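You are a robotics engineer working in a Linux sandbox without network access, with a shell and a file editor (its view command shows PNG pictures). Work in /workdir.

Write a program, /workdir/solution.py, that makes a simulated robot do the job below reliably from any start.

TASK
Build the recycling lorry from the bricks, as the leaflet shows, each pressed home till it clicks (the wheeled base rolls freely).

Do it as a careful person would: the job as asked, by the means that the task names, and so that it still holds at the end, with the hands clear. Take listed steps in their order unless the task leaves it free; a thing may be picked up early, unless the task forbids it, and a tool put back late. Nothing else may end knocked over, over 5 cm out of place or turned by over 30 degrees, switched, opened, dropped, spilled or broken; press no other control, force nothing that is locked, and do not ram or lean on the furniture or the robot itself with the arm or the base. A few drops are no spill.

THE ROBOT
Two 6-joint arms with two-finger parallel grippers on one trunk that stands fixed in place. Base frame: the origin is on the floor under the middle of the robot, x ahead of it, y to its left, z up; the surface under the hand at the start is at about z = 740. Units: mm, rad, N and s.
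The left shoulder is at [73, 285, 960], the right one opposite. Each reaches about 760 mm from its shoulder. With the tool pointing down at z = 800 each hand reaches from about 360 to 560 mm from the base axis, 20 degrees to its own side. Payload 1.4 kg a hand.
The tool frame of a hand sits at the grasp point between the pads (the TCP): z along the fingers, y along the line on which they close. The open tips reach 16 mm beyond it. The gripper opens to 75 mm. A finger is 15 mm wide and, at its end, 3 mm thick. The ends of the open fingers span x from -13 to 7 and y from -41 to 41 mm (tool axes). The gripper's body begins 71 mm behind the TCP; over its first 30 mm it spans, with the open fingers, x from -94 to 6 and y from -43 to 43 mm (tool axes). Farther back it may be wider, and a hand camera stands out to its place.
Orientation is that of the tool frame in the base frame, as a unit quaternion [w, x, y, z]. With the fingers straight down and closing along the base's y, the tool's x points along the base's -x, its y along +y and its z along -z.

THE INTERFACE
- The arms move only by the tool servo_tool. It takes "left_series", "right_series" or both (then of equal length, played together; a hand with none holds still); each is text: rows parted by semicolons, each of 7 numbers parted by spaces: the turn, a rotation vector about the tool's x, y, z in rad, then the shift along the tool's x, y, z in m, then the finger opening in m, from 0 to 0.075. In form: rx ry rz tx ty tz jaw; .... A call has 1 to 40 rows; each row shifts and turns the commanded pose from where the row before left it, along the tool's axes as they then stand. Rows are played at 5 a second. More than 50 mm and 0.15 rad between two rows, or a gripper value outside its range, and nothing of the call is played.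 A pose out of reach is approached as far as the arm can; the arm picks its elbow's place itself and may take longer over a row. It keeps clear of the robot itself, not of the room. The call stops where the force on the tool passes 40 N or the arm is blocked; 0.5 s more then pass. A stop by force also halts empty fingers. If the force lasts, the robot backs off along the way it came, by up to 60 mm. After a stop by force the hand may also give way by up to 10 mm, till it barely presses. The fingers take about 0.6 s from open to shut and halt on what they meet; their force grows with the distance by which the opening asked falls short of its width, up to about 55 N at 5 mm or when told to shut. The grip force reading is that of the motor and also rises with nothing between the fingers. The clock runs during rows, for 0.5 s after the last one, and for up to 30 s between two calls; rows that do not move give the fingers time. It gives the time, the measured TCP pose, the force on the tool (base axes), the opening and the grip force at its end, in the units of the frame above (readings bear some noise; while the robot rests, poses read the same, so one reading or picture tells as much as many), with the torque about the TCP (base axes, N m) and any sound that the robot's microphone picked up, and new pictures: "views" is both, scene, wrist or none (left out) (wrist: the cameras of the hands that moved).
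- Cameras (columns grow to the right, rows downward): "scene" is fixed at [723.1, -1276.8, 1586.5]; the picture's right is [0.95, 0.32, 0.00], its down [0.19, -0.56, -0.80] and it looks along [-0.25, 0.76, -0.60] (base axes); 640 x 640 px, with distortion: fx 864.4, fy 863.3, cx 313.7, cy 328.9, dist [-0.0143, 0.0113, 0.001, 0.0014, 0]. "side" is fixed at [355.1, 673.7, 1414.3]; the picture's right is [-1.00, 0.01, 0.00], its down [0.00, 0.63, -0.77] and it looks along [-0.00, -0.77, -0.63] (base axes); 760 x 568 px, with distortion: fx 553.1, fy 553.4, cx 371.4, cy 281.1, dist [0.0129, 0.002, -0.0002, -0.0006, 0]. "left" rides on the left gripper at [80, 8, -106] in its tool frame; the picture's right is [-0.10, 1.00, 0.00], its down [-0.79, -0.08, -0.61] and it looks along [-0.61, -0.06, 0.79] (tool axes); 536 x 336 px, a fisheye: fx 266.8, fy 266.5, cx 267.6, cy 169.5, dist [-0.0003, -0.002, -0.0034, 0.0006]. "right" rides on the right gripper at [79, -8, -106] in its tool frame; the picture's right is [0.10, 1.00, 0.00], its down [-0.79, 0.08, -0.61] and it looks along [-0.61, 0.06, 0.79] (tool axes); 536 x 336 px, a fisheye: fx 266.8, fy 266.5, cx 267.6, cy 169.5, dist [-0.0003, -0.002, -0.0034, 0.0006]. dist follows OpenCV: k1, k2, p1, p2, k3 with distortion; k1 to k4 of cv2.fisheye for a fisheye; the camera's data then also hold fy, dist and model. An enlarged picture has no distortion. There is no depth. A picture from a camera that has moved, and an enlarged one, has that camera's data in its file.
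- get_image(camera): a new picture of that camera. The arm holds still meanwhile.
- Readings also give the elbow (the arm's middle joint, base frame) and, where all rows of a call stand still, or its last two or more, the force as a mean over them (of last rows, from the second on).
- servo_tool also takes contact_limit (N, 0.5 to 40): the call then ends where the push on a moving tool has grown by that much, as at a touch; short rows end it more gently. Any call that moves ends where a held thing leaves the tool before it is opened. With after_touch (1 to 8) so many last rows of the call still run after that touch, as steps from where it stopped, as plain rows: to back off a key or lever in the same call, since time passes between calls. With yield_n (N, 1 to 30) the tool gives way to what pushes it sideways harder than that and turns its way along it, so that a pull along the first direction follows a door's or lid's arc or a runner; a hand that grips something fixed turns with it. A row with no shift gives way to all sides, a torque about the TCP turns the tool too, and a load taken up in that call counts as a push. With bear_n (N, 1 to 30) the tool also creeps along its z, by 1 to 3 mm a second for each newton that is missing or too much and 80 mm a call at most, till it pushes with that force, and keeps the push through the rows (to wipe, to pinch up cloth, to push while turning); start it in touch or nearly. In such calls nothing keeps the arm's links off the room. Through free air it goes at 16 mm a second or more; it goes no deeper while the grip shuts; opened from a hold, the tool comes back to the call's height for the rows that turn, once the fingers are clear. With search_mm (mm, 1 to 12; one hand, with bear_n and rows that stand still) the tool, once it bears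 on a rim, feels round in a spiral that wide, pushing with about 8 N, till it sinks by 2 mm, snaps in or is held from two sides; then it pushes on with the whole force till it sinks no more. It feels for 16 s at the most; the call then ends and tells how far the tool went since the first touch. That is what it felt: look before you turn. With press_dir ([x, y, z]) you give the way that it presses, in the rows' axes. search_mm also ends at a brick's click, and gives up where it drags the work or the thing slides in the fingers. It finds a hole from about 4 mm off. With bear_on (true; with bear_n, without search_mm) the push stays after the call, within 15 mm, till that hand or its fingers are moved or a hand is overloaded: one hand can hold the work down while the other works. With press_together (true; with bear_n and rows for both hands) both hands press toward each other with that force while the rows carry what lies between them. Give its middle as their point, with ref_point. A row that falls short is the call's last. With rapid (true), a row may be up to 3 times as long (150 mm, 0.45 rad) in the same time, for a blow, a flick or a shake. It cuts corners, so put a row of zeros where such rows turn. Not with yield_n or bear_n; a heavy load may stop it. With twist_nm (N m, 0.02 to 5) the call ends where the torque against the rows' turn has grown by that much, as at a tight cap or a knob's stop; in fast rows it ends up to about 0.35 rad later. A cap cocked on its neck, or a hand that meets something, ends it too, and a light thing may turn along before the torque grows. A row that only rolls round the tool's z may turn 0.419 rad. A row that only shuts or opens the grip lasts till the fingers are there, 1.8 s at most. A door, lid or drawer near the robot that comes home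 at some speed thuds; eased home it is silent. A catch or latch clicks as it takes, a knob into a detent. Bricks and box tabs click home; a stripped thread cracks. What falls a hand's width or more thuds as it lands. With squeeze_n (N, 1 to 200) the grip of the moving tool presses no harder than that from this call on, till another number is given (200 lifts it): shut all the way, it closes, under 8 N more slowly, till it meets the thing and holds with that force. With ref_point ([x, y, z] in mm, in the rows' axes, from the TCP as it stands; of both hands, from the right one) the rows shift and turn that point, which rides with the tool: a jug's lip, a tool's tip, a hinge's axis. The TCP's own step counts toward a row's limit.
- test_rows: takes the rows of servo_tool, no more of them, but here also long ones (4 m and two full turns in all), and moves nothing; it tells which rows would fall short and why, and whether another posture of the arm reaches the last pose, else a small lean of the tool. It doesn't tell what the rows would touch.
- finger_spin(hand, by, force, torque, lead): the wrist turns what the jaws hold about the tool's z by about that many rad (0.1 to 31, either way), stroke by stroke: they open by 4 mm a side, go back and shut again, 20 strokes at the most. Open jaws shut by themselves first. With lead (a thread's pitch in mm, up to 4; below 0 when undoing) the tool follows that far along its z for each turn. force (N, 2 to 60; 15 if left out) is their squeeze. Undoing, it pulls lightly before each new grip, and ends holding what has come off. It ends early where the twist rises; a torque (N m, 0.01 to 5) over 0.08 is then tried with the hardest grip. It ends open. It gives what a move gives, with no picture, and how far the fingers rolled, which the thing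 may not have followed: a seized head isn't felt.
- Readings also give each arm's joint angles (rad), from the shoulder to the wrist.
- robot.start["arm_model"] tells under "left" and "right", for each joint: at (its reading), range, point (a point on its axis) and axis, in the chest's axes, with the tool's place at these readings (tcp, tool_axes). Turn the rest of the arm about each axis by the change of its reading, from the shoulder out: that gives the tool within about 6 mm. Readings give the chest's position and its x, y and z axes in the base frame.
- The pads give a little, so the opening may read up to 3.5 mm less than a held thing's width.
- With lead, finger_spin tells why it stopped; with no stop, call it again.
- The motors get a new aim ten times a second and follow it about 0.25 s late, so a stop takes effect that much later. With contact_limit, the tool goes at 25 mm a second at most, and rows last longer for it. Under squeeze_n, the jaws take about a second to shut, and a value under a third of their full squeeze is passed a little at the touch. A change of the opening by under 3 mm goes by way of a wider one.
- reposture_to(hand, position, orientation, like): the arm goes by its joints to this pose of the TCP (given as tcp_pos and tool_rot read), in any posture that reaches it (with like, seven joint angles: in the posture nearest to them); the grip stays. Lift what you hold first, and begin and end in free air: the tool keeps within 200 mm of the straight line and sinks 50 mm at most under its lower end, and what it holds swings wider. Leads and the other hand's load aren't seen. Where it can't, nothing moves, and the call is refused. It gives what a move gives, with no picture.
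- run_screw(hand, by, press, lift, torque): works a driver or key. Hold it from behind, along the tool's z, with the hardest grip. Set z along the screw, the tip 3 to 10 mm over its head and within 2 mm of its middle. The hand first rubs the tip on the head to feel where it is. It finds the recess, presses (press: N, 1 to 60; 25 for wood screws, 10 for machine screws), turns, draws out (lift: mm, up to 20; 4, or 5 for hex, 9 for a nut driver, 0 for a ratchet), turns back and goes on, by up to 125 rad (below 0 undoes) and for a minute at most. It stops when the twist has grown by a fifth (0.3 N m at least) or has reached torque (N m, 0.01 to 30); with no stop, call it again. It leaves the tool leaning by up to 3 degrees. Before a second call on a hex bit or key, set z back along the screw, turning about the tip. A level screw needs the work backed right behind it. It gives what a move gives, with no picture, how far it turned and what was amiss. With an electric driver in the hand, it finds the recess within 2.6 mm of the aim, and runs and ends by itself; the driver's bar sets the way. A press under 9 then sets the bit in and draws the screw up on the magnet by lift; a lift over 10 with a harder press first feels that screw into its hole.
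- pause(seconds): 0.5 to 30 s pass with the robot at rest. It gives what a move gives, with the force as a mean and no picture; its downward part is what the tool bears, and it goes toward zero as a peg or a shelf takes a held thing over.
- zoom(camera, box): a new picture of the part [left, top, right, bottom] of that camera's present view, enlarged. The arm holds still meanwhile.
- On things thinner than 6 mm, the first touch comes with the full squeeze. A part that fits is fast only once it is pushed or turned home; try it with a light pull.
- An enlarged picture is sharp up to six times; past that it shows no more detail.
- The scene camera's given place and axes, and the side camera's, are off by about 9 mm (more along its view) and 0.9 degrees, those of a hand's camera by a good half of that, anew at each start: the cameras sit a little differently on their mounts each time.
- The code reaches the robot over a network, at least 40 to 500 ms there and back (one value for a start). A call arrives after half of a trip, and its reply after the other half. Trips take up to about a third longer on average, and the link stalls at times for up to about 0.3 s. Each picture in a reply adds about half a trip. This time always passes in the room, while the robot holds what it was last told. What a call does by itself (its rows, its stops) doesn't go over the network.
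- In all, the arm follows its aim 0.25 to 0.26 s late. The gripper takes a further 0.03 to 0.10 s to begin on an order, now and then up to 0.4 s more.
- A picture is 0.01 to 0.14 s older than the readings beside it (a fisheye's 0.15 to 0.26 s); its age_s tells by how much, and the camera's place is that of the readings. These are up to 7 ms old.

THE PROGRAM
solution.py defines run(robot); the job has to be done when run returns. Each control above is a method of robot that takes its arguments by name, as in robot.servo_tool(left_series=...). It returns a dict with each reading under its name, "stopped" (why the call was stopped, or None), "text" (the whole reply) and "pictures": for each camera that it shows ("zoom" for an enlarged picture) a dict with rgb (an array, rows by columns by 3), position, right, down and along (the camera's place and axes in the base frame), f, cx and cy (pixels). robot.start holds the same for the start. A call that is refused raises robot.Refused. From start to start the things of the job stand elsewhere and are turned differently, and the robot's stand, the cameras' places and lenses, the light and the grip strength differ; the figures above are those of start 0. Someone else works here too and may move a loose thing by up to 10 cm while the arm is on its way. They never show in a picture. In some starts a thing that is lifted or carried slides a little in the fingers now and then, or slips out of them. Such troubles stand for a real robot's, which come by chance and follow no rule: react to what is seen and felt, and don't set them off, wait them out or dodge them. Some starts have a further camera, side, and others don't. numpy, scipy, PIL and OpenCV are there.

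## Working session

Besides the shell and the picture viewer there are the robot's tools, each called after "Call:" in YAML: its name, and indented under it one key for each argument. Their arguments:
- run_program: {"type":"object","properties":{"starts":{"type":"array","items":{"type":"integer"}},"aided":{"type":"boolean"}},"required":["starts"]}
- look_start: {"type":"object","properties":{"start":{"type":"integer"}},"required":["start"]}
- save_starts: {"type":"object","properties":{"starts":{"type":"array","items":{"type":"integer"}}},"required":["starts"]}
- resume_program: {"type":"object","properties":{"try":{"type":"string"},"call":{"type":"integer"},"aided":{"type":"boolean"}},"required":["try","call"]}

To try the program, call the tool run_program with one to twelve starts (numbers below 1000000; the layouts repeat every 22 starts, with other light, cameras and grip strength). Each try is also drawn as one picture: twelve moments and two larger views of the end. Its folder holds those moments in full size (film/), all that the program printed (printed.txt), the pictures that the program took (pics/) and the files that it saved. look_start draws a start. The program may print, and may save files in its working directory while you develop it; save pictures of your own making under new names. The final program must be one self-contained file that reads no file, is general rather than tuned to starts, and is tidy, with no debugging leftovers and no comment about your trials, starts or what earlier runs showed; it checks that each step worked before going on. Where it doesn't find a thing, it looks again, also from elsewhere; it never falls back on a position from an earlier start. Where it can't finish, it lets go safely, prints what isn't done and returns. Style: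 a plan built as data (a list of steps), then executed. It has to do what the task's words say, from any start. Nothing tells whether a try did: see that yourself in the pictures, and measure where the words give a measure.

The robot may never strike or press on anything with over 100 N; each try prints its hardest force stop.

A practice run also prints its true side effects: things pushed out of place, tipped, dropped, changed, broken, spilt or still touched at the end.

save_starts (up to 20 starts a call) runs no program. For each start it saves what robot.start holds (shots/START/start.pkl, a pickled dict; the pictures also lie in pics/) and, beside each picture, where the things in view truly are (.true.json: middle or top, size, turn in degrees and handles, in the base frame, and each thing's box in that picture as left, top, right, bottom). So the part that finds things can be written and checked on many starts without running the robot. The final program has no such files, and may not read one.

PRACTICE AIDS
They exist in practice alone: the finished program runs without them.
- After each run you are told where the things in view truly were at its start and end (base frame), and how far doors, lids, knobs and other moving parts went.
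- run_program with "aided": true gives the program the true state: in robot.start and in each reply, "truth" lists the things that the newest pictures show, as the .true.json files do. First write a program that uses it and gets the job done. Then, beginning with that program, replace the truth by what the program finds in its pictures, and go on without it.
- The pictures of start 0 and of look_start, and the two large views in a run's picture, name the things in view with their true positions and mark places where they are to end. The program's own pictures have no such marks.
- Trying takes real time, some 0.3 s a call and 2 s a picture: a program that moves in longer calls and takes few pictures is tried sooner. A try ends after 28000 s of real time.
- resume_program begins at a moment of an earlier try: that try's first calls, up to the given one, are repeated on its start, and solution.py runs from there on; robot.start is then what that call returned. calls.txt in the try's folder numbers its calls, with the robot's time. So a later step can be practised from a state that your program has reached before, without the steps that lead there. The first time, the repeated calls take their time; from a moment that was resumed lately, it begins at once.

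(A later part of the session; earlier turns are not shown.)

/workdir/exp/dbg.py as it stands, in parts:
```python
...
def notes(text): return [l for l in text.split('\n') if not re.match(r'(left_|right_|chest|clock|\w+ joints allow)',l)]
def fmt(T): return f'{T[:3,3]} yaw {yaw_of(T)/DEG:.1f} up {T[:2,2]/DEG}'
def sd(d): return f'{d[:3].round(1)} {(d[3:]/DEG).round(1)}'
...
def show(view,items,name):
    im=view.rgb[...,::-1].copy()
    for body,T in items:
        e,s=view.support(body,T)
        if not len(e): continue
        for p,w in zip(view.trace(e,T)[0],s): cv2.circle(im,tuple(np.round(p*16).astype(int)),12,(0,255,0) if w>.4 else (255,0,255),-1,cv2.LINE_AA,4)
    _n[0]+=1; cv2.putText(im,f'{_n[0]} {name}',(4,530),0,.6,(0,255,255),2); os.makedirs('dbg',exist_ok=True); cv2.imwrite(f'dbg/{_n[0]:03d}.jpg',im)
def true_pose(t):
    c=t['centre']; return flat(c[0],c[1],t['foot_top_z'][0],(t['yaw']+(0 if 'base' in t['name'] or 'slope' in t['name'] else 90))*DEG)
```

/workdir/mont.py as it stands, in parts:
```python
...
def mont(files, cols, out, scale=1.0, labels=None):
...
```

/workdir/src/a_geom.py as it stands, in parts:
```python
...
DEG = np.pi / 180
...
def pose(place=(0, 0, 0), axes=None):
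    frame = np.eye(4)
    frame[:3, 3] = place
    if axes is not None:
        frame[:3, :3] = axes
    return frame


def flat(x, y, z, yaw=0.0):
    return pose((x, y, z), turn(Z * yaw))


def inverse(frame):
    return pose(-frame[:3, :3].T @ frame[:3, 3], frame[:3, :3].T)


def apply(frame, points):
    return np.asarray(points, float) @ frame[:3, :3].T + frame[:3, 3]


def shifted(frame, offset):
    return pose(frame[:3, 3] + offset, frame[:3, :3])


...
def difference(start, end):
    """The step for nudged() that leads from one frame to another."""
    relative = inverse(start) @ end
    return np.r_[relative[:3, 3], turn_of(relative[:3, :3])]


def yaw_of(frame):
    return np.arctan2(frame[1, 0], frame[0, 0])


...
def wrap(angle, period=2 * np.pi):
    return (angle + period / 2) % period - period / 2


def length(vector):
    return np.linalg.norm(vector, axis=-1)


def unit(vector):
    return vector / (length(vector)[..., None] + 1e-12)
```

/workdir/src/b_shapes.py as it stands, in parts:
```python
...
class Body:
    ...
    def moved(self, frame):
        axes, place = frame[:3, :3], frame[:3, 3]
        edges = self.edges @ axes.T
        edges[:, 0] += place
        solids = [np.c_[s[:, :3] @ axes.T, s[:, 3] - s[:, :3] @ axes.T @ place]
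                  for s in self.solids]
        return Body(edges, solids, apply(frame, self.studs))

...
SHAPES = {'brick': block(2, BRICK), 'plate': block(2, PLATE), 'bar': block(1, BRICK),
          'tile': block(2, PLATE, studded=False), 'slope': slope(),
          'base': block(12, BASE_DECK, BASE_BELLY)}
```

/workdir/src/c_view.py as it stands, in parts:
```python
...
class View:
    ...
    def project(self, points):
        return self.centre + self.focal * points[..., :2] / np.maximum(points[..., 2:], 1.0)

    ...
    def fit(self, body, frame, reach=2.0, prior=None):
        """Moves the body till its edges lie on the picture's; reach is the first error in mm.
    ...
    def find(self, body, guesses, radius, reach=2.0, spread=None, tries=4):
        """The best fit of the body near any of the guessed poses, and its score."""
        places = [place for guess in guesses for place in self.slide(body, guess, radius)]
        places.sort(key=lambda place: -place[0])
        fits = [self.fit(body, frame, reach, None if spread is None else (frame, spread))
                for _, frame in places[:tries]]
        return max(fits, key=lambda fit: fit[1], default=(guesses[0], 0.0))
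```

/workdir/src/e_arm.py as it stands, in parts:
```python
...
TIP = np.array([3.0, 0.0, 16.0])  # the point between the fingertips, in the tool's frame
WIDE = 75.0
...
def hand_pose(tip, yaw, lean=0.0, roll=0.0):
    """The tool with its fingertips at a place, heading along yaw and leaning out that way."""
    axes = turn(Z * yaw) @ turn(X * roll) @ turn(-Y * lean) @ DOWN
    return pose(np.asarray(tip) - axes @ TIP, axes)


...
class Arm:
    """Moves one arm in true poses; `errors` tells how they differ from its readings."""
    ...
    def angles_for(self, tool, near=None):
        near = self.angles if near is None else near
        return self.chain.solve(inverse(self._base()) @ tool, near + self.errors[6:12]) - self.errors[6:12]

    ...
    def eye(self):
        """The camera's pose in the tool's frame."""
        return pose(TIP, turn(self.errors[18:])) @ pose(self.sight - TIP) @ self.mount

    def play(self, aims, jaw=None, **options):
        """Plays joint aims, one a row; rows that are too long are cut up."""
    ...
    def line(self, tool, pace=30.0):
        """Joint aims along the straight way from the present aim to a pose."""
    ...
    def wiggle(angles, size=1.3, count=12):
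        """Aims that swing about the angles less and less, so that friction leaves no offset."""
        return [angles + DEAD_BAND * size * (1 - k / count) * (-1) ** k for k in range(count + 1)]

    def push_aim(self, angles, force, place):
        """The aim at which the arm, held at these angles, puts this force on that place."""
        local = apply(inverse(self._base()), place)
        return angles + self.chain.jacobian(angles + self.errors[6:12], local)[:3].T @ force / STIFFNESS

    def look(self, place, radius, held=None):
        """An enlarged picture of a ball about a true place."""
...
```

```bash
cd /workdir && cat src/d_chain.py src/e_arm.py exp/dbg.py exp/e6.py dev.py dm.py build.sh last.sh
```

```text
# ------------------------------------------------------------------ an arm's joints

JOINTS = [0, 1, 3, 4, 5, 6]  # the entries of the readings that belong to real joints


class Chain:
    """The kinematics of one arm in the base frame."""

    def __init__(self, model, chest):
        self.rest = np.array(model['at'])[JOINTS]
        self.limits = np.array(model['range'])[JOINTS]
        self.points = np.array(model['point'])[JOINTS] + chest
        self.axes = unit(np.array(model['axis'])[JOINTS])
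        axes = Rotation.from_matrix(np.array(model['tool_axes']).T).as_matrix()
        self.tool = pose(np.array(model['tcp']) + chest, axes)
        self.foot = self.points[0]

    def links(self, angles):
        """The tool's pose, and a point and the direction of each joint's axis."""
        frame, points, axes = np.eye(4), [], []
        for change, point, axis in zip(angles - self.rest, self.points, self.axes):
            points.append(apply(frame, point))
            axes.append(frame[:3, :3] @ axis)
            spin = turn(axis * change)
            frame = frame @ pose(point - spin @ point, spin)
        return frame @ self.tool, np.array(points), np.array(axes)

    def jacobian(self, angles, place=None):
        """How a place that rides with the tool shifts and turns with each joint."""
        tool, points, axes = self.links(angles)
        place = tool[:3, 3] if place is None else place
        return np.r_[np.cross(axes, place - points).T, axes.T]

    def solve(self, tool, angles):
        """The joint angles for a pose near that of the given angles."""
        for _ in range(8):
            now = self.links(angles)[0]
            miss = np.r_[tool[:3, 3] - now[:3, 3], turn_of(tool[:3, :3] @ now[:3, :3].T)]
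            if np.abs(miss * [1, 1, 1, 200, 200, 200]).max() < 0.005:
                break
            angles = angles + np.clip(np.linalg.solve(self.jacobian(angles), miss), -0.4, 0.4)
        return angles


# ------------------------------------------------------------------ an arm, its hand and its camera

STIFFNESS = np.array([80, 80, 80, 10, 10, 10]) * 1e3  # N mm per rad of each joint
DEAD_BAND = np.array([11, 18, -18, 14, 10, 12]) / 1e3  # rad in which friction holds each joint
TIP = np.array([3.0, 0.0, 16.0])  # the point between the fingertips, in the tool's frame
WIDE = 75.0
DOWN = np.diag([-1.0, 1.0, -1.0])


class Trouble(Exception):
    """A step did not work out."""


def hand_pose(tip, yaw, lean=0.0, roll=0.0):
    """The tool with its fingertips at a place, heading along yaw and leaning out that way."""
    axes = turn(Z * yaw) @ turn(X * roll) @ turn(-Y * lean) @ DOWN
    return pose(np.asarray(tip) - axes @ TIP, axes)


def finger_screens(opening):
    """The fingers as solids in the tool's frame, to mask them in pictures."""
    solids = []
    for side in (-1, 1):
        for normals in ([(1, 0, 0, -6.5), (0, 0, 1, -16), (-1, 0, 1, -17), (0, 0, -1, -75),
                         (0, -side, 0, opening / 2), (0, side, 0.22, -opening / 2 - 6.5)],):
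            planes = np.array(normals, float)
            solids.append(planes / length(planes[:, :3])[:, None])
    solids.append(np.array([(1, 0, 0, -8), (0, 0, 1, 66), (0, 1, 0, -65), (0, -1, 0, -65),
                            (-1, 0, 0, -95), (0, 0, -1, -100)], float))
    return Body(np.zeros((0, 4, 3)), solids, np.zeros((0, 3)))


def camera_pose(picture):
    axes = np.c_[picture['right'], picture['down'], picture['along']]
    return pose(picture['position'], Rotation.from_matrix(axes).as_matrix())


class Arm:
    """Moves one arm in true poses; `errors` tells how they differ from its readings."""

    def __init__(self, robot, side):
        self.robot, self.side = robot, side
        start = robot.start
        self.chain = Chain(start['arm_model'][side], np.array(start['chest position']))
        self.lens = self.robot.get_image(camera=side)['pictures'][side]
        self.errors = np.zeros(21)  # the mount's shift and turn, joint offsets, play, camera turn
        self.command = self._reading(start)
        self.jaw = start[side + '_opening']
        self.synced = True
        self._take(start)
        self.mount = inverse(self.command) @ camera_pose(self.lens)
        self.sight = np.zeros(3)  # how far the camera sits from its given place

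    def _reading(self, reply):
        w, x, y, z = reply[self.side + '_tool_rot']
        return pose(reply[self.side + '_tcp_pos'], Rotation.from_quat([x, y, z, w]).as_matrix())

    def _take(self, reply):
        side = self.side
        self.reply = reply
        self.angles = self.chain.solve(self._reading(reply), np.array(reply[side + '_joint angles'])[JOINTS])
        self.aim = self.chain.solve(self.command, self.angles)
        self.opening = reply[side + '_opening']
        self.force = np.array(reply.get(side + '_mean force', reply[side + '_contact_force']))

    def _base(self):
        foot = pose(self.chain.foot)
        return nudged(foot, self.errors[:6]) @ inverse(foot)

    def tool_at(self, angles, strain=0.0):
        return self._base() @ self.chain.links(angles + self.errors[6:12] + self.errors[12:18] * strain)[0]

    def angles_for(self, tool, near=None):
        near = self.angles if near is None else near
        return self.chain.solve(inverse(self._base()) @ tool, near + self.errors[6:12]) - self.errors[6:12]

    @property
    def strain(self):
        return np.tanh((self.aim - self.angles) / 0.003)

    @property
    def tool(self):
        return self.tool_at(self.angles, self.strain)

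    @property
    def eye(self):
        """The camera's pose in the tool's frame."""
        return pose(TIP, turn(self.errors[18:])) @ pose(self.sight - TIP) @ self.mount

    def play(self, aims, jaw=None, **options):
        """Plays joint aims, one a row; rows that are too long are cut up."""
        self.jaw = self.jaw if jaw is None else jaw
        frames = [self.command]
        for angles in aims:
            last, goal = frames[-1], self.chain.links(angles)[0]
            step = difference(last, goal)
            pieces = int(max(length(step[:3]) / 48, length(step[3:]) / 0.145)) + 1
            frames += [nudged(last, step * (k + 1) / pieces) for k in range(pieces)]
        text = ''
        for first in range(0, len(frames) - 1, 40):
            batch = frames[first:first + 41]
            steps = [difference(a, b) for a, b in zip(batch, batch[1:])]
            rows = ';'.join(' '.join(f'{v:.7f}' for v in (*s[3:], *s[:3] / 1e3, self.jaw / 1e3))
                            for s in steps)
            reply = self.robot.servo_tool(**{self.side + '_series': rows}, **options)
            text += reply['text']
            halted = reply['stopped'] or 'out of reach' in reply['text']
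            self.command = self._reading(reply) if halted else batch[-1]
            self._take(reply)
            if halted:
                self.synced = False
                break
        return text

    def line(self, tool, pace=30.0):
        """Joint aims along the straight way from the present aim to a pose."""
        start = self.tool_at(self.aim)
        step = difference(start, tool)
        count = int(max(length(step[:3]) / pace, length(step[3:]) / 0.13)) + 1
        aims = [self.aim]
        for k in range(count):
            aims.append(self.angles_for(nudged(start, step * (k + 1) / count), aims[-1]))
        return aims[1:]

    @staticmethod
    def wiggle(angles, size=1.3, count=12):
        """Aims that swing about the angles less and less, so that friction leaves no offset."""
        return [angles + DEAD_BAND * size * (1 - k / count) * (-1) ** k for k in range(count + 1)]

    def push_aim(self, angles, force, place):
        """The aim at which the arm, held at these angles, puts this force on that place."""
        local = apply(inverse(self._base()), place)
        return angles + self.chain.jacobian(angles + self.errors[6:12], local)[:3].T @ force / STIFFNESS

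    def look(self, place, radius, held=None):
        """An enlarged picture of a ball about a true place."""
        camera = self.tool @ self.eye
        point = apply(inverse(camera), place)
        off_axis = np.arctan2(length(point[:2]), point[2])
        middle = np.array([self.lens['cx'], self.lens['cy']]) + self.lens['f'] * off_axis * unit(point[:2])
        half = self.lens['f'] * np.arctan2(radius, length(point))
        size = np.array(self.lens['rgb'].shape[1::-1])
        half = min(half, size[1] / 2)
        middle = np.clip(middle, half, size - half)
        box = [int(round(v)) for v in (*(middle - half), *(middle + half))]
        picture = self.robot.zoom(camera=self.side, box=box)['pictures']['zoom']
        view = View(picture)
        view.angles = self.chain.solve(camera_pose(picture) @ inverse(self.mount), self.angles)
        view.strain, view.arm = self.strain, self
        view.camera = self.tool_at(view.angles, view.strain) @ self.eye
        view.screens.append((finger_screens(self.opening).moved(inverse(self.eye)), 1.5))
        return view

import pickle, time, os
np.set_printoptions(precision=2, suppress=True, linewidth=200)
cv2.setNumThreads(1)
def notes(text): return [l for l in text.split('\n') if not re.match(r'(left_|right_|chest|clock|\w+ joints allow)',l)]
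def fmt(T): return f'{T[:3,3]} yaw {yaw_of(T)/DEG:.1f} up {T[:2,2]/DEG}'
def sd(d): return f'{d[:3].round(1)} {(d[3:]/DEG).round(1)}'
_n=[0]
def show(view,items,name):
    im=view.rgb[...,::-1].copy()
    for body,T in items:
        e,s=view.support(body,T)
        if not len(e): continue
        for p,w in zip(view.trace(e,T)[0],s): cv2.circle(im,tuple(np.round(p*16).astype(int)),12,(0,255,0) if w>.4 else (255,0,255),-1,cv2.LINE_AA,4)
    _n[0]+=1; cv2.putText(im,f'{_n[0]} {name}',(4,530),0,.6,(0,255,255),2); os.makedirs('dbg',exist_ok=True); cv2.imwrite(f'dbg/{_n[0]:03d}.jpg',im)
def true_pose(t):
    c=t['centre']; return flat(c[0],c[1],t['foot_top_z'][0],(t['yaw']+(0 if 'base' in t['name'] or 'slope' in t['name'] else 90))*DEG)
def tips(arm):
    v=arm.look(apply(arm.tool,TIP),55); grey=cv2.GaussianBlur(v.rgb.max(2).astype(np.float32),(0,0),1); E=inverse(arm.eye); rays=[]
    for side in (-1,1):
        P=np.array([6,side*(arm.opening/2+1.2),16]); u=v.project(apply(E,P)); up=unit(u-v.project(apply(E,P-[6,0,8])))
        yy,xx=np.nonzero(grey<70); pts=np.c_[xx,yy]; pts=pts[length(pts-u)<50]; d=(pts-u)@up
        top=pts[d>d.max()-5].mean(0); top=top+up*(d.max()-(top-u)@up); rays.append((v.rays(top),P)); print('tip',u,top)
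    y=E[:3,1]*(arm.opening+2.4); a=np.linalg.lstsq(np.c_[-rays[0][0],rays[1][0]],y,rcond=None)[0]
    mid=(rays[0][0]*a[0]+rays[1][0]*a[1])/2; arm.sight=arm.sight+[6,0,16]-apply(arm.eye,mid); print('sight',arm.sight)
def locate(arm,body,W,radius,search=25,name=''):
    v=arm.look(apply(W,[0,0,20]),radius)
    T,s=v.find(body,[inverse(v.camera)@W@flat(0,0,dz,a*DEG) for a in (-4,0,4) for dz in (-6,0,6)],search); show(v,[(body,T)],name)
    print('locate',name,round(s,2),fmt(v.camera@T)); return v.camera@T
def go(arm,T,jaw=None,wig=True,**k):
    aims=arm.line(T); t=arm.play(aims+(arm.wiggle(aims[-1]) if wig else []),jaw,**k)
    print('  go',sd(difference(T,arm.tool)),'F',arm.force,arm.opening,notes(t)); 
def run(robot):
    L=Arm(robot,'left'); go(L,hand_pose([300,420,960],.3),wig=False)
    arm=Arm(robot,'right'); truth=robot.start['truth']
    go(arm,hand_pose([330,-430,830],0,12*DEG)); tips(arm)
    base=true_pose(truth[0])@flat(0,0,0,np.pi); lorry=SHAPES['base']; brick=SHAPES['brick']
    go(arm,base@hand_pose([0,0,130],0,0)); base=locate(arm,lorry,base,110,name='base')
    for idx,slot,flip in ((2,48,0),(3,16,np.pi),(12,-16,0)):
        W=true_pose(truth[idx]); W=W@flat(0,0,0,np.pi*(abs(yaw_of(W))>np.pi/2))
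        grip=hand_pose([0,0,6],0,12*DEG)
        go(arm,shifted(W@grip,Z*90),WIDE,wig=False); go(arm,shifted(W@grip,Z*50),WIDE); W=locate(arm,brick,W,50,name='far')
        go(arm,shifted(W@grip,Z*22)); W=locate(arm,brick,W,40,6,'near')
        go(arm,W@grip,wig=False); print(notes(arm.play([arm.aim],0)),arm.opening,arm.reply['right_finger_force'])
        go(arm,shifted(W@grip,Z*90),wig=False)
        v=arm.look(apply(arm.tool,TIP),40); T,s=v.find(brick,[inverse(arm.eye)@inverse(grip)],8); show(v,[(brick,T)],'held'); held=arm.eye@T
        print('held',s,sd(difference(inverse(grip),held)))
        seat=pose([slot,0,32])
        go(arm,base@seat@pose(Z*45)@inverse(held),wig=False)
        def measure(name,search=3):
            nonlocal held,base
            v=arm.look(apply(base@seat,[-8,0,10]),55); T,s=v.find(brick,[inverse(arm.eye)@held],2,1.0); held=arm.eye@T
            v.screens.append((brick.moved(T),1.0)); B,s2=v.find(lorry,[inverse(v.camera)@base],search); base=v.camera@B
            v.screens.pop(); show(v,[(brick,T),(lorry,B)],name); d=difference(B@seat,T); print(name,round(s,2),round(s2,2),'miss',sd(d),'base',fmt(base),'held',sd(difference(inverse(grip),held))); return d
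        measure('high',7)
        for h in (14,10):
            go(arm,base@seat@pose(Z*h)@inverse(held)); measure(f'h{h}')
        goal=base@seat@pose(Z*4)@inverse(held); go(arm,goal,wig=False); measure('h4')
        q=arm.angles_for(base@seat@pose(Z*2)@inverse(held)); P=(base@seat)[:3,3]
        for F in (3,6,10,15,20,25,30):
            t=arm.play([arm.push_aim(q,-Z*F,P)]*3); print(' push',F,arm.force,notes(t),'dq',(arm.angles-q)*1000); measure(f'F{F}')
            if 'click' in t or not arm.synced: break
        t=arm.play([arm.angles]*2); t=arm.play([arm.aim],60); print(notes(t)); measure('open')
        go(arm,shifted(arm.tool,Z*60),wig=False); lorry=lorry+brick.moved(seat); base=locate(arm,lorry,base,80,7,'after')
import sys, json, glob, pickle, time, numpy as np, cv2
for _f in sorted(glob.glob('/workdir/src/[a-y]_*.py')): exec(compile(open(_f).read(),_f,'exec'))
from mont import mont
np.set_printoptions(precision=2, suppress=True, linewidth=200)
def loadpic(f):
    d=json.load(open(f[:-4]+'.json')); d={k:(np.array(v) if isinstance(v,list) else v) for k,v in d.items()}
    d['rgb']=cv2.imread(f)[...,::-1].copy(); return d
def camT(p):
    R=np.c_[p['right'],p['down'],p['along']]; u,_,v=np.linalg.svd(R); return pose(p['position'],u@v)
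def draw(view,items,k=1,im=None):
    im=cv2.resize(view.rgb[...,::-1],None,fx=k,fy=k,interpolation=cv2.INTER_CUBIC) if im is None else im
    for body,T in items:
        e,s=view.support(body,T)
        if not len(e): continue
        px=view.trace(e,T)[0]
        for p,w in zip(px,s): cv2.circle(im,tuple(np.round(((p+.5)*k-.5)*16).astype(int)),14,(0,255,0) if w>.4 else (255,0,255),-1,cv2.LINE_AA,4)
    return im
def fmt(T): return f'{T[:3,3]} yaw {yaw_of(T)/DEG:.1f} up {T[:2,2]/DEG}'
import sys,glob
from mont import *
d=sys.argv[1]; f=sorted(glob.glob(d+'/dbg/*.jpg')); a=int(sys.argv[2]) if len(sys.argv)>2 else 1; b=int(sys.argv[3]) if len(sys.argv)>3 else a+23
f=f[a-1:b]; cols=4 if len(f)<=12 else 6
mont(f,cols,'/workdir/v/a.png',float(sys.argv[4]) if len(sys.argv)>4 else (0.75 if cols==4 else 0.55))
#!/bin/bash
cd /workdir
if [ -n "$1" ]; then cat src/[a-y]_*.py "$@" > solution.py; else cat src/*.py > solution.py; fi
python3 -m py_compile solution.py && wc -l solution.py
#!/bin/bash
# last.sh [start] : folder of the newest run
ls -d /workdir/runs/*_start${1:-*} | tail -1
```

```bash
cd /workdir && cat runs/011_start0/printed.txt | cut -c1-220 | head -60; ls runs/011_start0/pics | head -30; cat t4.py t5.py mont.py
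```

```text
  go [ 1.8 -2.1 -0.8] [-0.2 -0.1 -0.2] F [-3.1 -2.5 -2.4] 74.9 []
  go [0.7 0.7 0.2] [-0.2  0.1  0.1] F [-1.7  0.4 -0.2] 74.9 []
tip [ 88.95 255.86] [116.57 248.42]
tip [440.84 284.63] [442.63 258.95]
sight [  2.44  -3.64 -12.17]
  go [0.7 0.  0.9] [0.  0.2 0.2] F [-2.  -0.3 -0.4] 74.9 []
locate base 0.7 [ 459.41 -262.71  765.89] yaw 71.6 up [-1.85 -0.62]
  go [ 1.5  1.7 -0.1] [-0.1  0.5 -0.7] F [4.9 0.6 0.4] 74.9 []
  go [0.5 0.8 0.4] [-0.   0.1  0. ] F [-0.3 -0.3  0.5] 74.9 []
locate far 0.89 [ 289.88 -304.92  765.93] yaw -34.6 up [-1.95  0.45]
  go [0.7 0.1 0.1] [ 0.1  0.2 -0. ] F [-0.9  0.4 -0.2] 74.9 []
locate near 0.85 [ 288.74 -305.14  766.25] yaw -34.6 up [-1.86  0.18]
  go [-2.5  2.1 -2.6] [-0.1 -0.5  0.2] F [0.4 1.  2.5] 74.9 []
[] 0.0 35.6
  go [3.3 0.3 4.2] [ 0.5  0.5 -0.1] F [ 0.5 -0.1 -2.6] 0.0 []
held 0.11242820727925908 [-5.1 -5.  -4.5] [-0.5 -1.8 -0.5]
  go [ 2.9 -0.8 -2.8] [ 1.  -0.1  0.6] F [-4.3 -2.5 -0.5] 0.0 []
high 0.15 0.81 miss [-3.8 -4.  52.4] [-1.9 -2.8 -1.1] base [ 458.94 -262.48  764.68] yaw 72.3 up [-1.92 -0.79] held [-5.4 -7.1 -0.6] [-1.4 -4.9 -0.2]
  go [-0.3 -0.1 -1.9] [ 0.1 -0.  -0.1] F [-2.  -0.4  0.3] 0.0 []
h14 0.18 0.82 miss [ 3.1  1.7 16.8] [ 0.4 -1.3  0.5] base [ 456.94 -262.96  765.3 ] yaw 71.4 up [-2.04 -0.81] held [-3.3 -4.4  1.1] [-1.  -6.2 -0.7]
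  go [-0.2 -0.9 -0.2] [ 0.2 -0.   0.1] F [1.8 0.9 0. ] 0.0 []
h10 0.18 0.76 miss [-0.3  0.7  9.7] [-1.8  1.1 -0.8] base [ 456.75 -263.07  765.47] yaw 71.3 up [-2.05 -0.75] held [-3.3 -2.9  0.8] [-2.6 -5.  -1.7]
  go [-2.2  0.4 -4.4] [ 1.  -0.1  0.2] F [-0.3  0.4  0.8] 0.0 []
h4 0.2 0.76 miss [0.  2.3 9.2] [0.7 0.3 0.8] base [ 456.94 -265.12  765.33] yaw 71.2 up [-1.84 -0.57] held [-5.9 -1.7  0.5] [-0.8 -4.4 -0.7]
 push 3 [1.1  0.55 1.53] [] dq [ 2.59  4.97 -2.6   8.57 -3.37 -6.43]
F3 0.24 0.72 miss [-0.8  1.4 -1.4] [0.1 0.4 0.4] base [ 456.28 -264.49  764.97] yaw 71.2 up [-1.81 -0.56] held [-5.8 -2.1 -1.9] [-1.2 -4.2 -0.9]
 push 6 [-1.46 -0.16  1.45] [] dq [  2.75  14.45  11.42  -1.5  -10.73  -2.45]
F6 0.17 0.73 miss [ -3.4   4.5 -11.3] [0.4 3.3 0.4] base [ 456.23 -264.68  765.2 ] yaw 71.2 up [-2.01 -0.35] held [-7.3 -3.8 -5. ] [-2.  -1.1 -0.9]
 push 10 [-1.78 -0.26  1.2 ] [] dq [  1.89  36.3   19.88  -0.7  -17.98  -5.24]
F10 0.13 0.76 miss [ -8.3  12.2 -23.1] [0.3 4.2 0. ] base [ 455.9  -264.93  765.42] yaw 71.2 up [-1.84 -0.36] held [-9.6 -2.7 -6.6] [-3.7 -0.8 -1.4]
 push 15 [-0.12 -0.35  3.38] [] dq [  4.25  48.9   19.15  -3.18 -20.55  -3.5 ]
F15 0.14 0.75 miss [ -6.3  11.6 -26.4] [-0.4  5.3  0. ] base [ 454.59 -264.08  764.57] yaw 71.5 up [-1.69 -0.41] held [-7.8 -3.5 -5.3] [-4.7  0.1 -1.2]
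 push 20 [2.42 0.6  9.18] [] dq [  0.77  51.69  19.44  -5.21 -22.43  -4.23]
F20 0.12 0.76 miss [ -6.   10.5 -26.5] [-2.3  4.2 -1.3] base [ 454.28 -265.32  763.88] yaw 71.5 up [-1.62 -0.49] held [-7.5 -4.7 -5.1] [-6.6 -1.  -2.5]
 push 25 [ 1.64 -0.33 13.52] [] dq [  0.15  53.94  21.32  -6.84 -23.5   -2.21]
F25 0.14 0.76 miss [ -6.3  11.3 -26.5] [-1.6  4.9 -0.3] base [ 453.75 -265.68  762.76] yaw 71.6 up [-1.58 -0.45] held [-7.7 -3.9 -5.1] [-6.1 -0.3 -1.3]
 push 30 [ 2.06  0.22 18.23] [] dq [ -1.88  55.32  23.24  -6.3  -22.01  -1.73]
F30 0.14 0.76 miss [ -6.2  10.2 -26.7] [-3.4  5.5 -1.9] base [ 452.87 -266.82  761.68] yaw 71.6 up [-1.35 -0.52] held [-7.7 -5.  -5.1] [-7.8  0.1 -2.8]
[]
open 0.15 0.76 miss [ -7.1  11.7 -26. ] [-0.7  6.  -0.2] base [ 453.65 -269.8   765.7 ] yaw 71.7 up [-1.72 -0.34] held [-8.4 -2.3 -5.7] [-5.   0.3 -0.8]
  go [-1.1  0.1 10.2] [-1.   0.2  0.1] F [-2.3 -1.3 -2.3] 1.1 []
locate after 0.16 [ 454.07 -272.2   764.27] yaw 68.0 up [-1.15  0.71]
  go [-1.9  0.6  6.5] [0.1 0.2 0.1] F [ 5.8  3.2 -2.1] 1.1 []
  go [-0.6  0.6  0.9] [0.  0.  0.2] F [-0.2  0.9  0.5] 1.4 []
locate far 0.22 [352.17 -75.24 750.93] yaw -10.1 up [ 2.74 -1.24]
  go [ -4.2  -9.3 -21.1] [ 1.4  0.2 -0.6] F [ 0.1 -2.3 12.8] 1.4 []
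locate near 0.22 [350.74 -74.06 750.58] yaw -10.2 up [ 2.08 -1.47]
  go [ -9.6  -9.5 -41.3] [ 1.3 -0.  -0.9] F [-2.9 -6.3 23.7] 1.4 []
[] 0.0 42.4
  go [ 0.4 -4.   6.9] [ 0.9  0.4 -0.1] F [ 4.2  1.5 -2.4] 0.0 []
held 0.16842346276606726 [4.4 5.2 1.2] [4.9 0.4 8.4]
  go [-0.9 -0.2 -3. ] [ 0.5 -0.3  0.1] F [-4.3  0.1  0.3] 0.0 []
high 0.04 0.01 miss [-2.1 -4.4 46.3] [0.4 2.6 0.9] base [ 448.06 -266.73  765.23] yaw 69.0 up [-1.8   0.28] held [4.  8.9 1.2] [ 5.1  2.4 10.5]
  go [-1.3 -1.5 -0.1] [0.1 0.  0.1] F [1.9 0.1 0.6] 0.0 []
h14 0.03 0.01 miss [ 2.2 -4.1 14.5] [-0.2 -0.3  2.6] base [ 445.66 -266.78  764.87] yaw 67.9 up [-0.68 -0.41] held [4.9 7.1 0.8] [ 6.4  1.8 12. ]
  go [1.6 1.2 0.8] [-0.3  0.2  0.2] F [-0.4 -0.8  0.4] 0.0 []
h10 0.02 0.02 miss [-1.4  2.9  8.8] [1.5 1.4 0.7] base [ 450.11 -270.07  764.22] yaw 65.8 up [-2.69  1.39] held [ 5.   4.2 -0.3] [ 4.8  3.8 10.7]
  go [-0.2  0.   1.5] [-0.3  0.5 -0.4] F [ 3.4  1.3 -0.5] 0.0 []
h4 0.04 0.01 miss [-1.4  1.1  9.3] [ 2.  -2.1  3.4] base [ 452.45 -274.87  760.3 ] yaw 65.1 up [-3.18  5.48] held [3.4 1.9 1.1] [ 4.4  4.7 13. ]
 push 3 [-0.64 -0.69  2.18] [] dq [ -8.86   0.5   -2.26  20.6  -15.81  -5.51]
000_left.json
000_left.png
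000_right.json
000_right.png
000_scene.json
000_scene.png
000_side.json
000_side.png
001_left.json
001_left.png
003_right.json
003_right.png
006_zoom.json
006_zoom.png
009_zoom.json
009_zoom.png
013_zoom.json
013_zoom.png
015_zoom.json
015_zoom.png
020_zoom.json
020_zoom.png
023_zoom.json
023_zoom.png
025_zoom.json
025_zoom.png
028_zoom.json
028_zoom.png
030_zoom.json
030_zoom.png
from dev import *
def tcp_(r,h):
    q=r[h+'_tool_rot']; return pose(r[h+'_tcp_pos'],Rotation.from_quat([q[1],q[2],q[3],q[0]]).as_matrix())
def data(s,h):
    model,out=pickle.load(open(f'err{s}.pkl','rb')); ch=Chain(model[h],np.array(out[0]['r']['chest position'])); D=[]
    for o in out:
        if o['h']!=h or o['sc']<0.69: continue
        q=np.array(o['r'][h+'_joint angles'])[JOINTS]; tl,pts,ax=ch.links(q); tc=tcp_(o['r'],h)
        q=ch.solve(tc,q); qc=ch.solve(o['cmd'],q)
        seen=o['C']@o['T']; P=seen[:3,3]
        y=np.r_[o['W'][:3,3]-P,turn_of(o['W'][:3,:3]@seen[:3,:3].T)]
        J=ch.jacobian(q,P); R=tc[:3,:3]; c=o['C'][:3,3]
        M=np.r_[np.c_[R,np.cross(R.T,P-c).T],np.c_[np.zeros((3,3)),R]]
        com=[pts[2],pts[3],tc[:3,3]-120*tc[:3,2]-50*tc[:3,0]]; ms=[1.3,1.0,1.2]
        g=np.array([sum(m*9.81*np.cross(p-pts[j],-Z)@ax[j]/1000 for p,m,first in zip(com,ms,(1,2,5)) if j<=first) for j in range(6)])
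        D.append(dict(q=q,qc=qc,y=y,J=J,M=M,g=g,fk=np.abs(tl[:3,3]-tc[:3,3]).max(),cam=inverse(tc)@o['C']))
    return D
w=np.array([1,1,1,1/0.006,1/0.006,1/0.008])
if __name__=='__main__':
  for s in (0,4,11,14):
    D=data(s,'right'); print('start',s,len(D),'fk',max(d['fk'] for d in D)); qm=np.mean([d['q'] for d in D],0)
    if s==0: print(D[0]['cam']); print('deadband',np.percentile(np.abs([d['qc']-d['q'] for d in D]),[50,80,100],axis=0)*1000)
    for name in ('none','off','off+gain','off+grav','off+gain+grav','off+gain+grav+back','off+sin+grav+back'):
        A=[];y=[]
        for d in D:
            cols=[d['M']]; pr=[4,4,4,.008,.008,.008]
            if 'off' in name: cols.append(d['J']); pr+=[.03]*6
            if 'gain' in name: cols.append(d['J']*(d['q']-qm)); pr+=[.03]*6
            if 'sin' in name: cols+= [d['J']*np.sin(d['q']),d['J']*np.cos(d['q'])]; pr+=[.03]*12
            if 'grav' in name: cols.append(d['J']*d['g']); pr+=[.01]*6
            if 'back' in name: cols.append(d['J']*np.tanh((d['qc']-d['q'])/.003)); pr+=[.005]*6
            A.append(np.hstack(cols)*w[:,None]); y.append(d['y']*w)
        A=np.vstack(A); y=np.concatenate(y); W=np.ones(len(y))
        for it in range(5):
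            x=np.linalg.solve((A.T*W)@A+np.diag(1/np.square(pr)),(A.T*W)@y); r=y-A@x; W=1/(1+(r/2.5)**2)
        r=r.reshape(-1,6)/w; r[:,3:]/=DEG
        print(f'{name:20s}',1.48*np.median(np.abs(r),0), '' if name!='off+gain+grav+back' else f'\n   cam {x[:3]} {x[3:6]/DEG}\n'+str(x[6:].reshape(-1,6)*1000))
from t4 import *
sets={(s,h):data(s,h) for s in (0,4,11,14) for h in ('right',)}
for name in ('off+back','off+back+mount','off+back+gain','off+back+sin','off+back+s2','off+back+s3','off+back+sin+s2','off+back+sin+s2+grav','off+back+sin+s2+mount','off+back+sin+s2+len','off+back+sin+s2+s3+grav+mount+len'):
    line=[];ev=0;xs=[]
    for (s,h),D in sets.items():
        qm=np.mean([d['q'] for d in D],0); A=[];y=[]
        for d in D:
            cols=[d['M'],d['J'],d['J']*np.tanh((d['qc']-d['q'])/.003)]; pr=[3,3,3,.006,.006,.006]+[.03]*6+[.003]*6
            if 'gain' in name: cols.append(d['J']*(d['q']-qm)); pr+=[.03]*6
            for nm,k,sg in (('sin',1,.02),('s2',2,.01),('s3',3,.005)):
                if nm in name: cols+= [d['J']*np.sin(k*d['q']),d['J']*np.cos(k*d['q'])]; pr+=[sg]*12
            if 'grav' in name: cols.append(d['J']*d['g']); pr+=[.004]*6
            P=np.cross(d['J'][:3,0],Z)
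            if 'mount' in name: cols.append(np.r_[np.c_[np.eye(3),np.cross(np.eye(3),P-[0,0,160]).T],np.c_[np.zeros((3,3)),np.eye(3)]]); pr+=[4]*3+[.01]*3
            if 'len' in name:
                J=d['J']; v=[np.cross(J[3:,j],J[:3,j]-J[:3,j+1]) for j in (1,2)]+[J[3:,1]]
                cols.append(np.r_[unit(np.array(v)).T,np.zeros((3,3))]); pr+=[2]*3
            A.append(np.hstack(cols)*w[:,None]); y.append(d['y']*w)
        A=np.vstack(A); y=np.concatenate(y); W=np.ones(len(y))
        for it in range(5):
            H=(A.T*W)@A+np.diag(1/np.square(pr)); x=np.linalg.solve(H,(A.T*W)@y); r=y-A@x; W=1/(1+(r/2.5)**2)
        ev+=0.5*(6.25*np.log1p((r/2.5)**2).sum()+(x**2/np.square(pr)).sum()+np.linalg.slogdet(H)[1])+np.log(pr).sum()
        r=r.reshape(-1,6)/w; r[:,3:]/=DEG; line.append(np.round(1.48*np.median(np.abs(r),0),1)); xs.append(x)
    print(f'{name:36s}',round(ev),*line)
    if name=='off+back+sin+s2+mount':
        for x in xs: print((x[6:].reshape(-1,6)*1000).round(0))
import sys, numpy as np, cv2
def mont(files, cols, out, scale=1.0, labels=None):
    ims=[]
    for i,f in enumerate(files):
        im=cv2.imread(f) if isinstance(f,str) else f
        if im is None: im=np.zeros((100,100,3),np.uint8)
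        if scale!=1: im=cv2.resize(im,None,fx=scale,fy=scale,interpolation=cv2.INTER_AREA if scale<1 else cv2.INTER_CUBIC)
        im=im.copy()
        if labels: cv2.putText(im,str(labels[i]),(4,18),0,0.6,(0,255,255),2)
        ims.append(im)
    h=max(i.shape[0] for i in ims); w=max(i.shape[1] for i in ims)
    rows=(len(ims)+cols-1)//cols
    M=np.zeros((rows*h,cols*w,3),np.uint8)
    for k,im in enumerate(ims):
        r,c=divmod(k,cols); M[r*h:r*h+im.shape[0],c*w:c*w+im.shape[1]]=im
    cv2.imwrite(out,M)
```

View /workdir/start0/pics/000_scene.png

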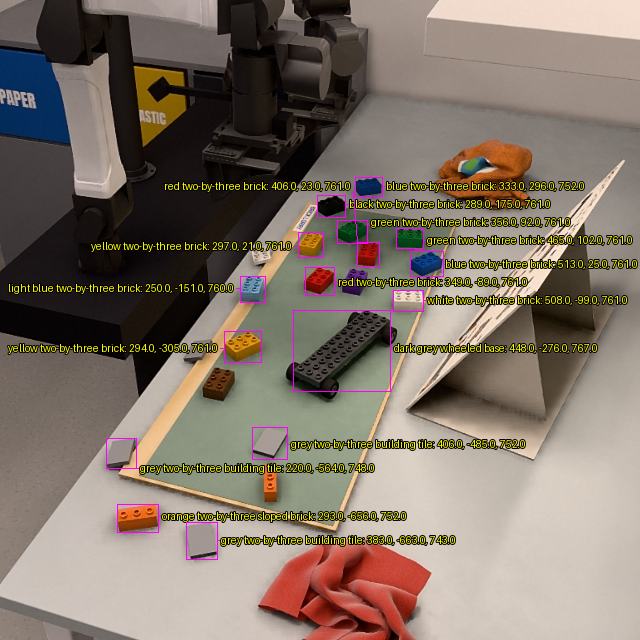

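```bash
cd /workdir && cat > t7.py <<'E'
from dev import *
fs=['runs/011_start0/pics/006_zoom.png','runs/011_start0/pics/013_zoom.png','runs/011_start0/pics/015_zoom.png','runs/011_start0/pics/020_zoom.png']
mont(fs,2,'v/a.png',1.0)
E
python3 t7.py; cat runs/011_start0/pics/006_zoom.json
```

```text
{"position": [229.2, -437.5, 933.6], "right": [-0.0933, 0.9955, -0.0172], "down": [0.6437, 0.0734, 0.7618], "along": [0.7596, 0.06, -0.6477], "f": 649.4, "cx": 263.6, "cy": 346.5, "age_s": 0.205}
```

View /workdir/v/a.png

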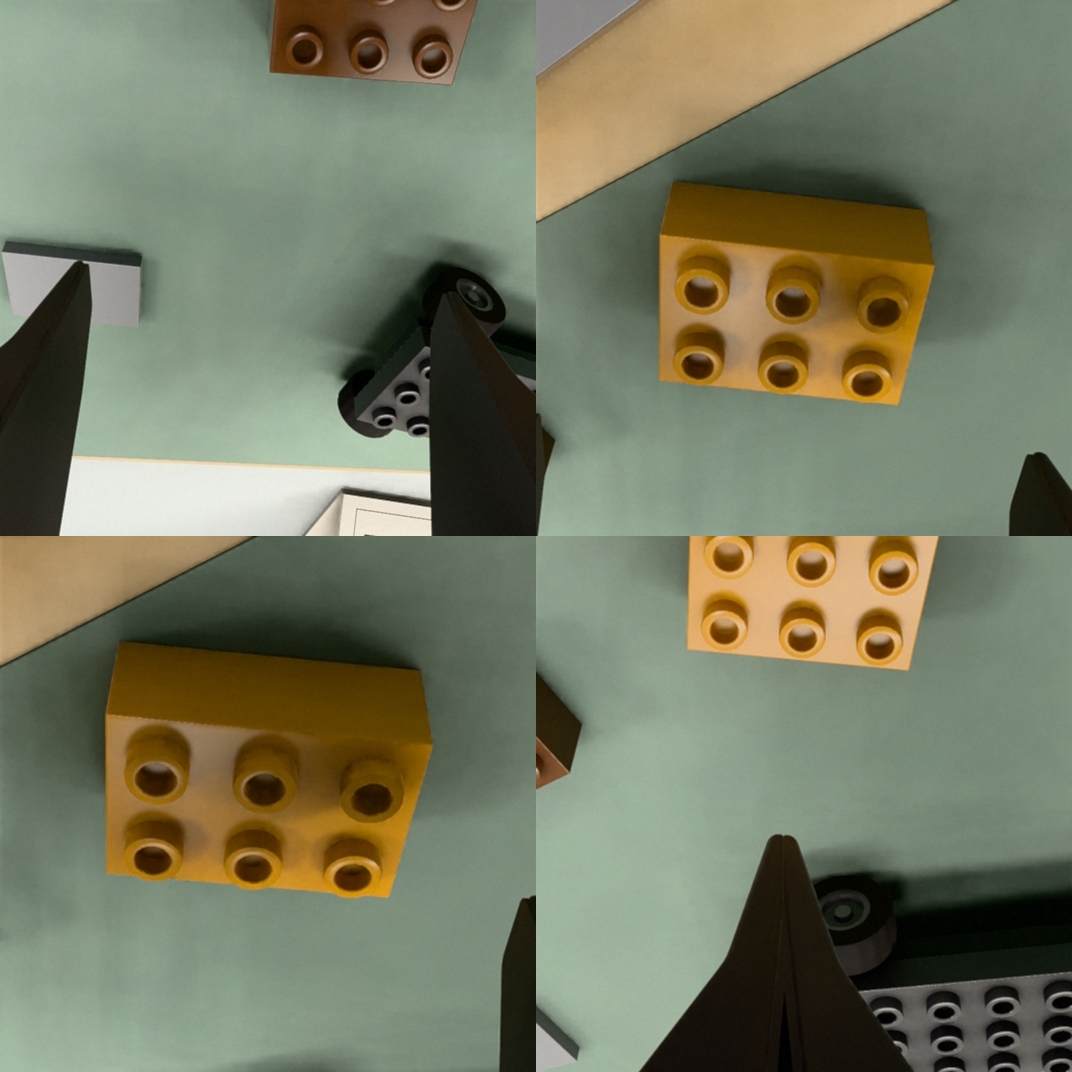

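```bash
cd /workdir && python3 - <<'E'
import re
s=open('src/e_arm.py').read()
s+='''
    def look_at_tips(self):
        return self.look(apply(self.tool, TIP), 55)

    def fit_tips(self, views):
        """Sets the camera's place from the fingertips, which are dark in every one of the views."""
        greys = [cv2.GaussianBlur(view.rgb.max(axis=2).astype(np.float32), (0, 0), 1) for view in views]
        grey = np.max([g / np.percentile(g, 70) for g in greys], axis=0)
        _, labels = cv2.connectedComponents((grey < 0.55).astype(np.uint8))
        view, tool, rays = views[0], inverse(self.eye), []
        for side in (-1, 1):
            tip = np.array([6.0, side * (self.opening / 2 + 1.2), 16.0])
            expected = view.project(apply(tool, tip))
            onward = unit(expected - view.project(apply(tool, tip - [6, 0, 8])))
            column, row = np.clip(expected - 120 * onward, 0, view.size - 1).astype(int)
            if not labels[row, column]:
                return False
            pixels = np.argwhere(labels == labels[row, column])[:, ::-1]
            ahead = pixels @ onward
            end = pixels[ahead > ahead.max() - 5].mean(axis=0)
            rays.append(view.rays(end + onward * (ahead.max() - end @ onward)))
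        span = tool[:3, 1] * (self.opening + 2.4)
        depths = np.linalg.lstsq(np.c_[-rays[0], rays[1]], span, rcond=None)[0]
        ends = depths[:, None] * rays
        sight = self.sight + [6, 0, 16] - apply(self.eye, ends.mean(axis=0))
        print('tips', sight, ends[1] - ends[0] - span)
        if length(ends[1] - ends[0] - span) > 2.0 or length(sight) > 14:
            return False
        self.sight = sight
        return True
'''
open('src/e_arm.py','w').write(s)
E
cat > exp/e7.py <<'E'
START=int(os.getcwd().split('start')[-1]) if 'start' in os.getcwd() else 0
def tru(robot_reply,name,near):
    c=[t for t in robot_reply.get('truth',[]) if name in t['name']]
    if not c: return None
    t=min(c,key=lambda t:length(np.array(t['centre'])-near)); return t['centre'],t['foot_top_z'],t['yaw'],t.get('tilt')
def locate(arm,body,W,radius,search=25,name='',slips=(0,)):
    v=arm.look(apply(W,[0,0,20]),radius)
    T,s=v.find(body,[inverse(v.camera)@W@flat(0,0,dz,a*DEG) for a in (-4,0,4) for dz in (-6,0,6)],search)
    if len(slips)>1:
        f=[v.fit(body,T@pose(X*d),1.0) for d in slips]; print('  slips',[round(k[1],3) for k in f]); T,s=max(f,key=lambda k:k[1])
    show(v,[(body,T)],name)
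    print('locate',name,round(s,2),fmt(v.camera@T)); assert s>0.4; return v.camera@T
def go(arm,T,jaw=None,wig=True,**k):
    aims=arm.line(T); t=arm.play(aims+(arm.wiggle(aims[-1]) if wig else []),jaw,**k)
    print('  go',sd(difference(T,arm.tool)),'F',arm.force,arm.opening,notes(t)); 
def run(robot):
    L=Arm(robot,'left'); go(L,hand_pose([300,420,960],.3),wig=False)
    arm=Arm(robot,'right'); truth=robot.start['truth']; vs=[]
    for p in ([330,-430,860],[300,-480,860],[370,-400,860]):
        go(arm,hand_pose(p,0,12*DEG),wig=False); vs.append(arm.look_at_tips())
    assert arm.fit_tips(vs)
    base=true_pose(truth[0]); base=base@flat(0,0,0,np.pi*(abs(yaw_of(base))>np.pi/2)); lorry=SHAPES['base']; brick=SHAPES['brick']
    go(arm,base@hand_pose([0,0,130],0,0)); base=locate(arm,lorry,base,130,name='base',slips=(-32,-16,0,16,32))
    cand=sorted([t for t in truth if 'two-by-three brick' in t['name']],key=lambda t:length(np.array(t['centre'][:2])-[330,-300]))
    offs={0:[(0,0),(1,0),(0,1)],1:[(2,0),(0,2),(0,0)],2:[(-1.5,0),(0,-1.5),(3,0)]}[START//22%3]
    for t0,slot,off in zip(cand,(48,16,-16),offs):
        print('=====',t0['name'],slot,off)
        W=true_pose(t0); W=W@flat(0,0,0,np.pi*(abs(wrap(yaw_of(W)-np.arctan2(W[1,3]+300,W[0,3]-60)))>np.pi/2))
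        grip=hand_pose([0,0,5],0,12*DEG)
        go(arm,shifted(W@grip,Z*90),WIDE,wig=False); go(arm,shifted(W@grip,Z*50),WIDE); W=locate(arm,brick,W,50,name='far')
        go(arm,shifted(W@grip,Z*22)); W=locate(arm,brick,W,40,6,'near')
        go(arm,W@grip); print(notes(arm.play([arm.aim],0)),arm.opening,arm.reply['right_finger_force']); assert 43<arm.opening<49
        go(arm,shifted(W@grip,Z*90),wig=False)
        v=arm.look(apply(arm.tool,TIP),40); T,s=v.find(brick,[inverse(arm.eye)@inverse(grip)],8); show(v,[(brick,T)],'held'); held=arm.eye@T
        print('held',s,sd(difference(inverse(grip),held))); assert s>.4
        seat=pose([slot,0,32]); aimed=seat@pose([*off,0])
        go(arm,base@seat@pose(Z*45)@inverse(held),wig=False)
        def measure(name,search=3):
            nonlocal held,base
            v=arm.look(apply(base@seat,[-8,0,10]),55); T,s=v.find(brick,[inverse(arm.eye)@held],2,1.0); held=arm.eye@T
            v.screens.append((brick.moved(T),1.0)); B,s2=v.find(lorry,[inverse(v.camera)@base],search); base=v.camera@B
            v.screens.pop(); show(v,[(brick,T),(lorry,B)],name); d=difference(B@seat,T); print(name,round(s,2),round(s2,2),'miss',sd(d),'base',fmt(base),'held',sd(difference(inverse(grip),held))); assert s>.4 and s2>.4; return d
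        measure('high',7)
        for h in (14,9):
            go(arm,base@aimed@pose(Z*h)@inverse(held)); measure(f'h{h}')
        goal=base@aimed@pose(Z*4)@inverse(held); go(arm,goal,wig=False); measure('h4')
        q=arm.angles_for(base@aimed@pose(Z*2)@inverse(held)); P=(base@seat)[:3,3]
        for F in (3,6,10,15,20,25,30,35):
            t=arm.play([arm.push_aim(q,-Z*F,P)]*3); print(' push',F,arm.force,notes(t)); measure(f'F{F}')
            if 'click' in t or not arm.synced: break
        t=arm.play([arm.angles]*2); t=arm.play([arm.aim],60); print(notes(t)); measure('open')
        go(arm,shifted(arm.tool,Z*60),wig=False); lorry=lorry+brick.moved(seat); base=locate(arm,lorry,base,80,7,'after')
E
./build.sh exp/dbg.py exp/e7.py
```

```text
628 solution.py
```

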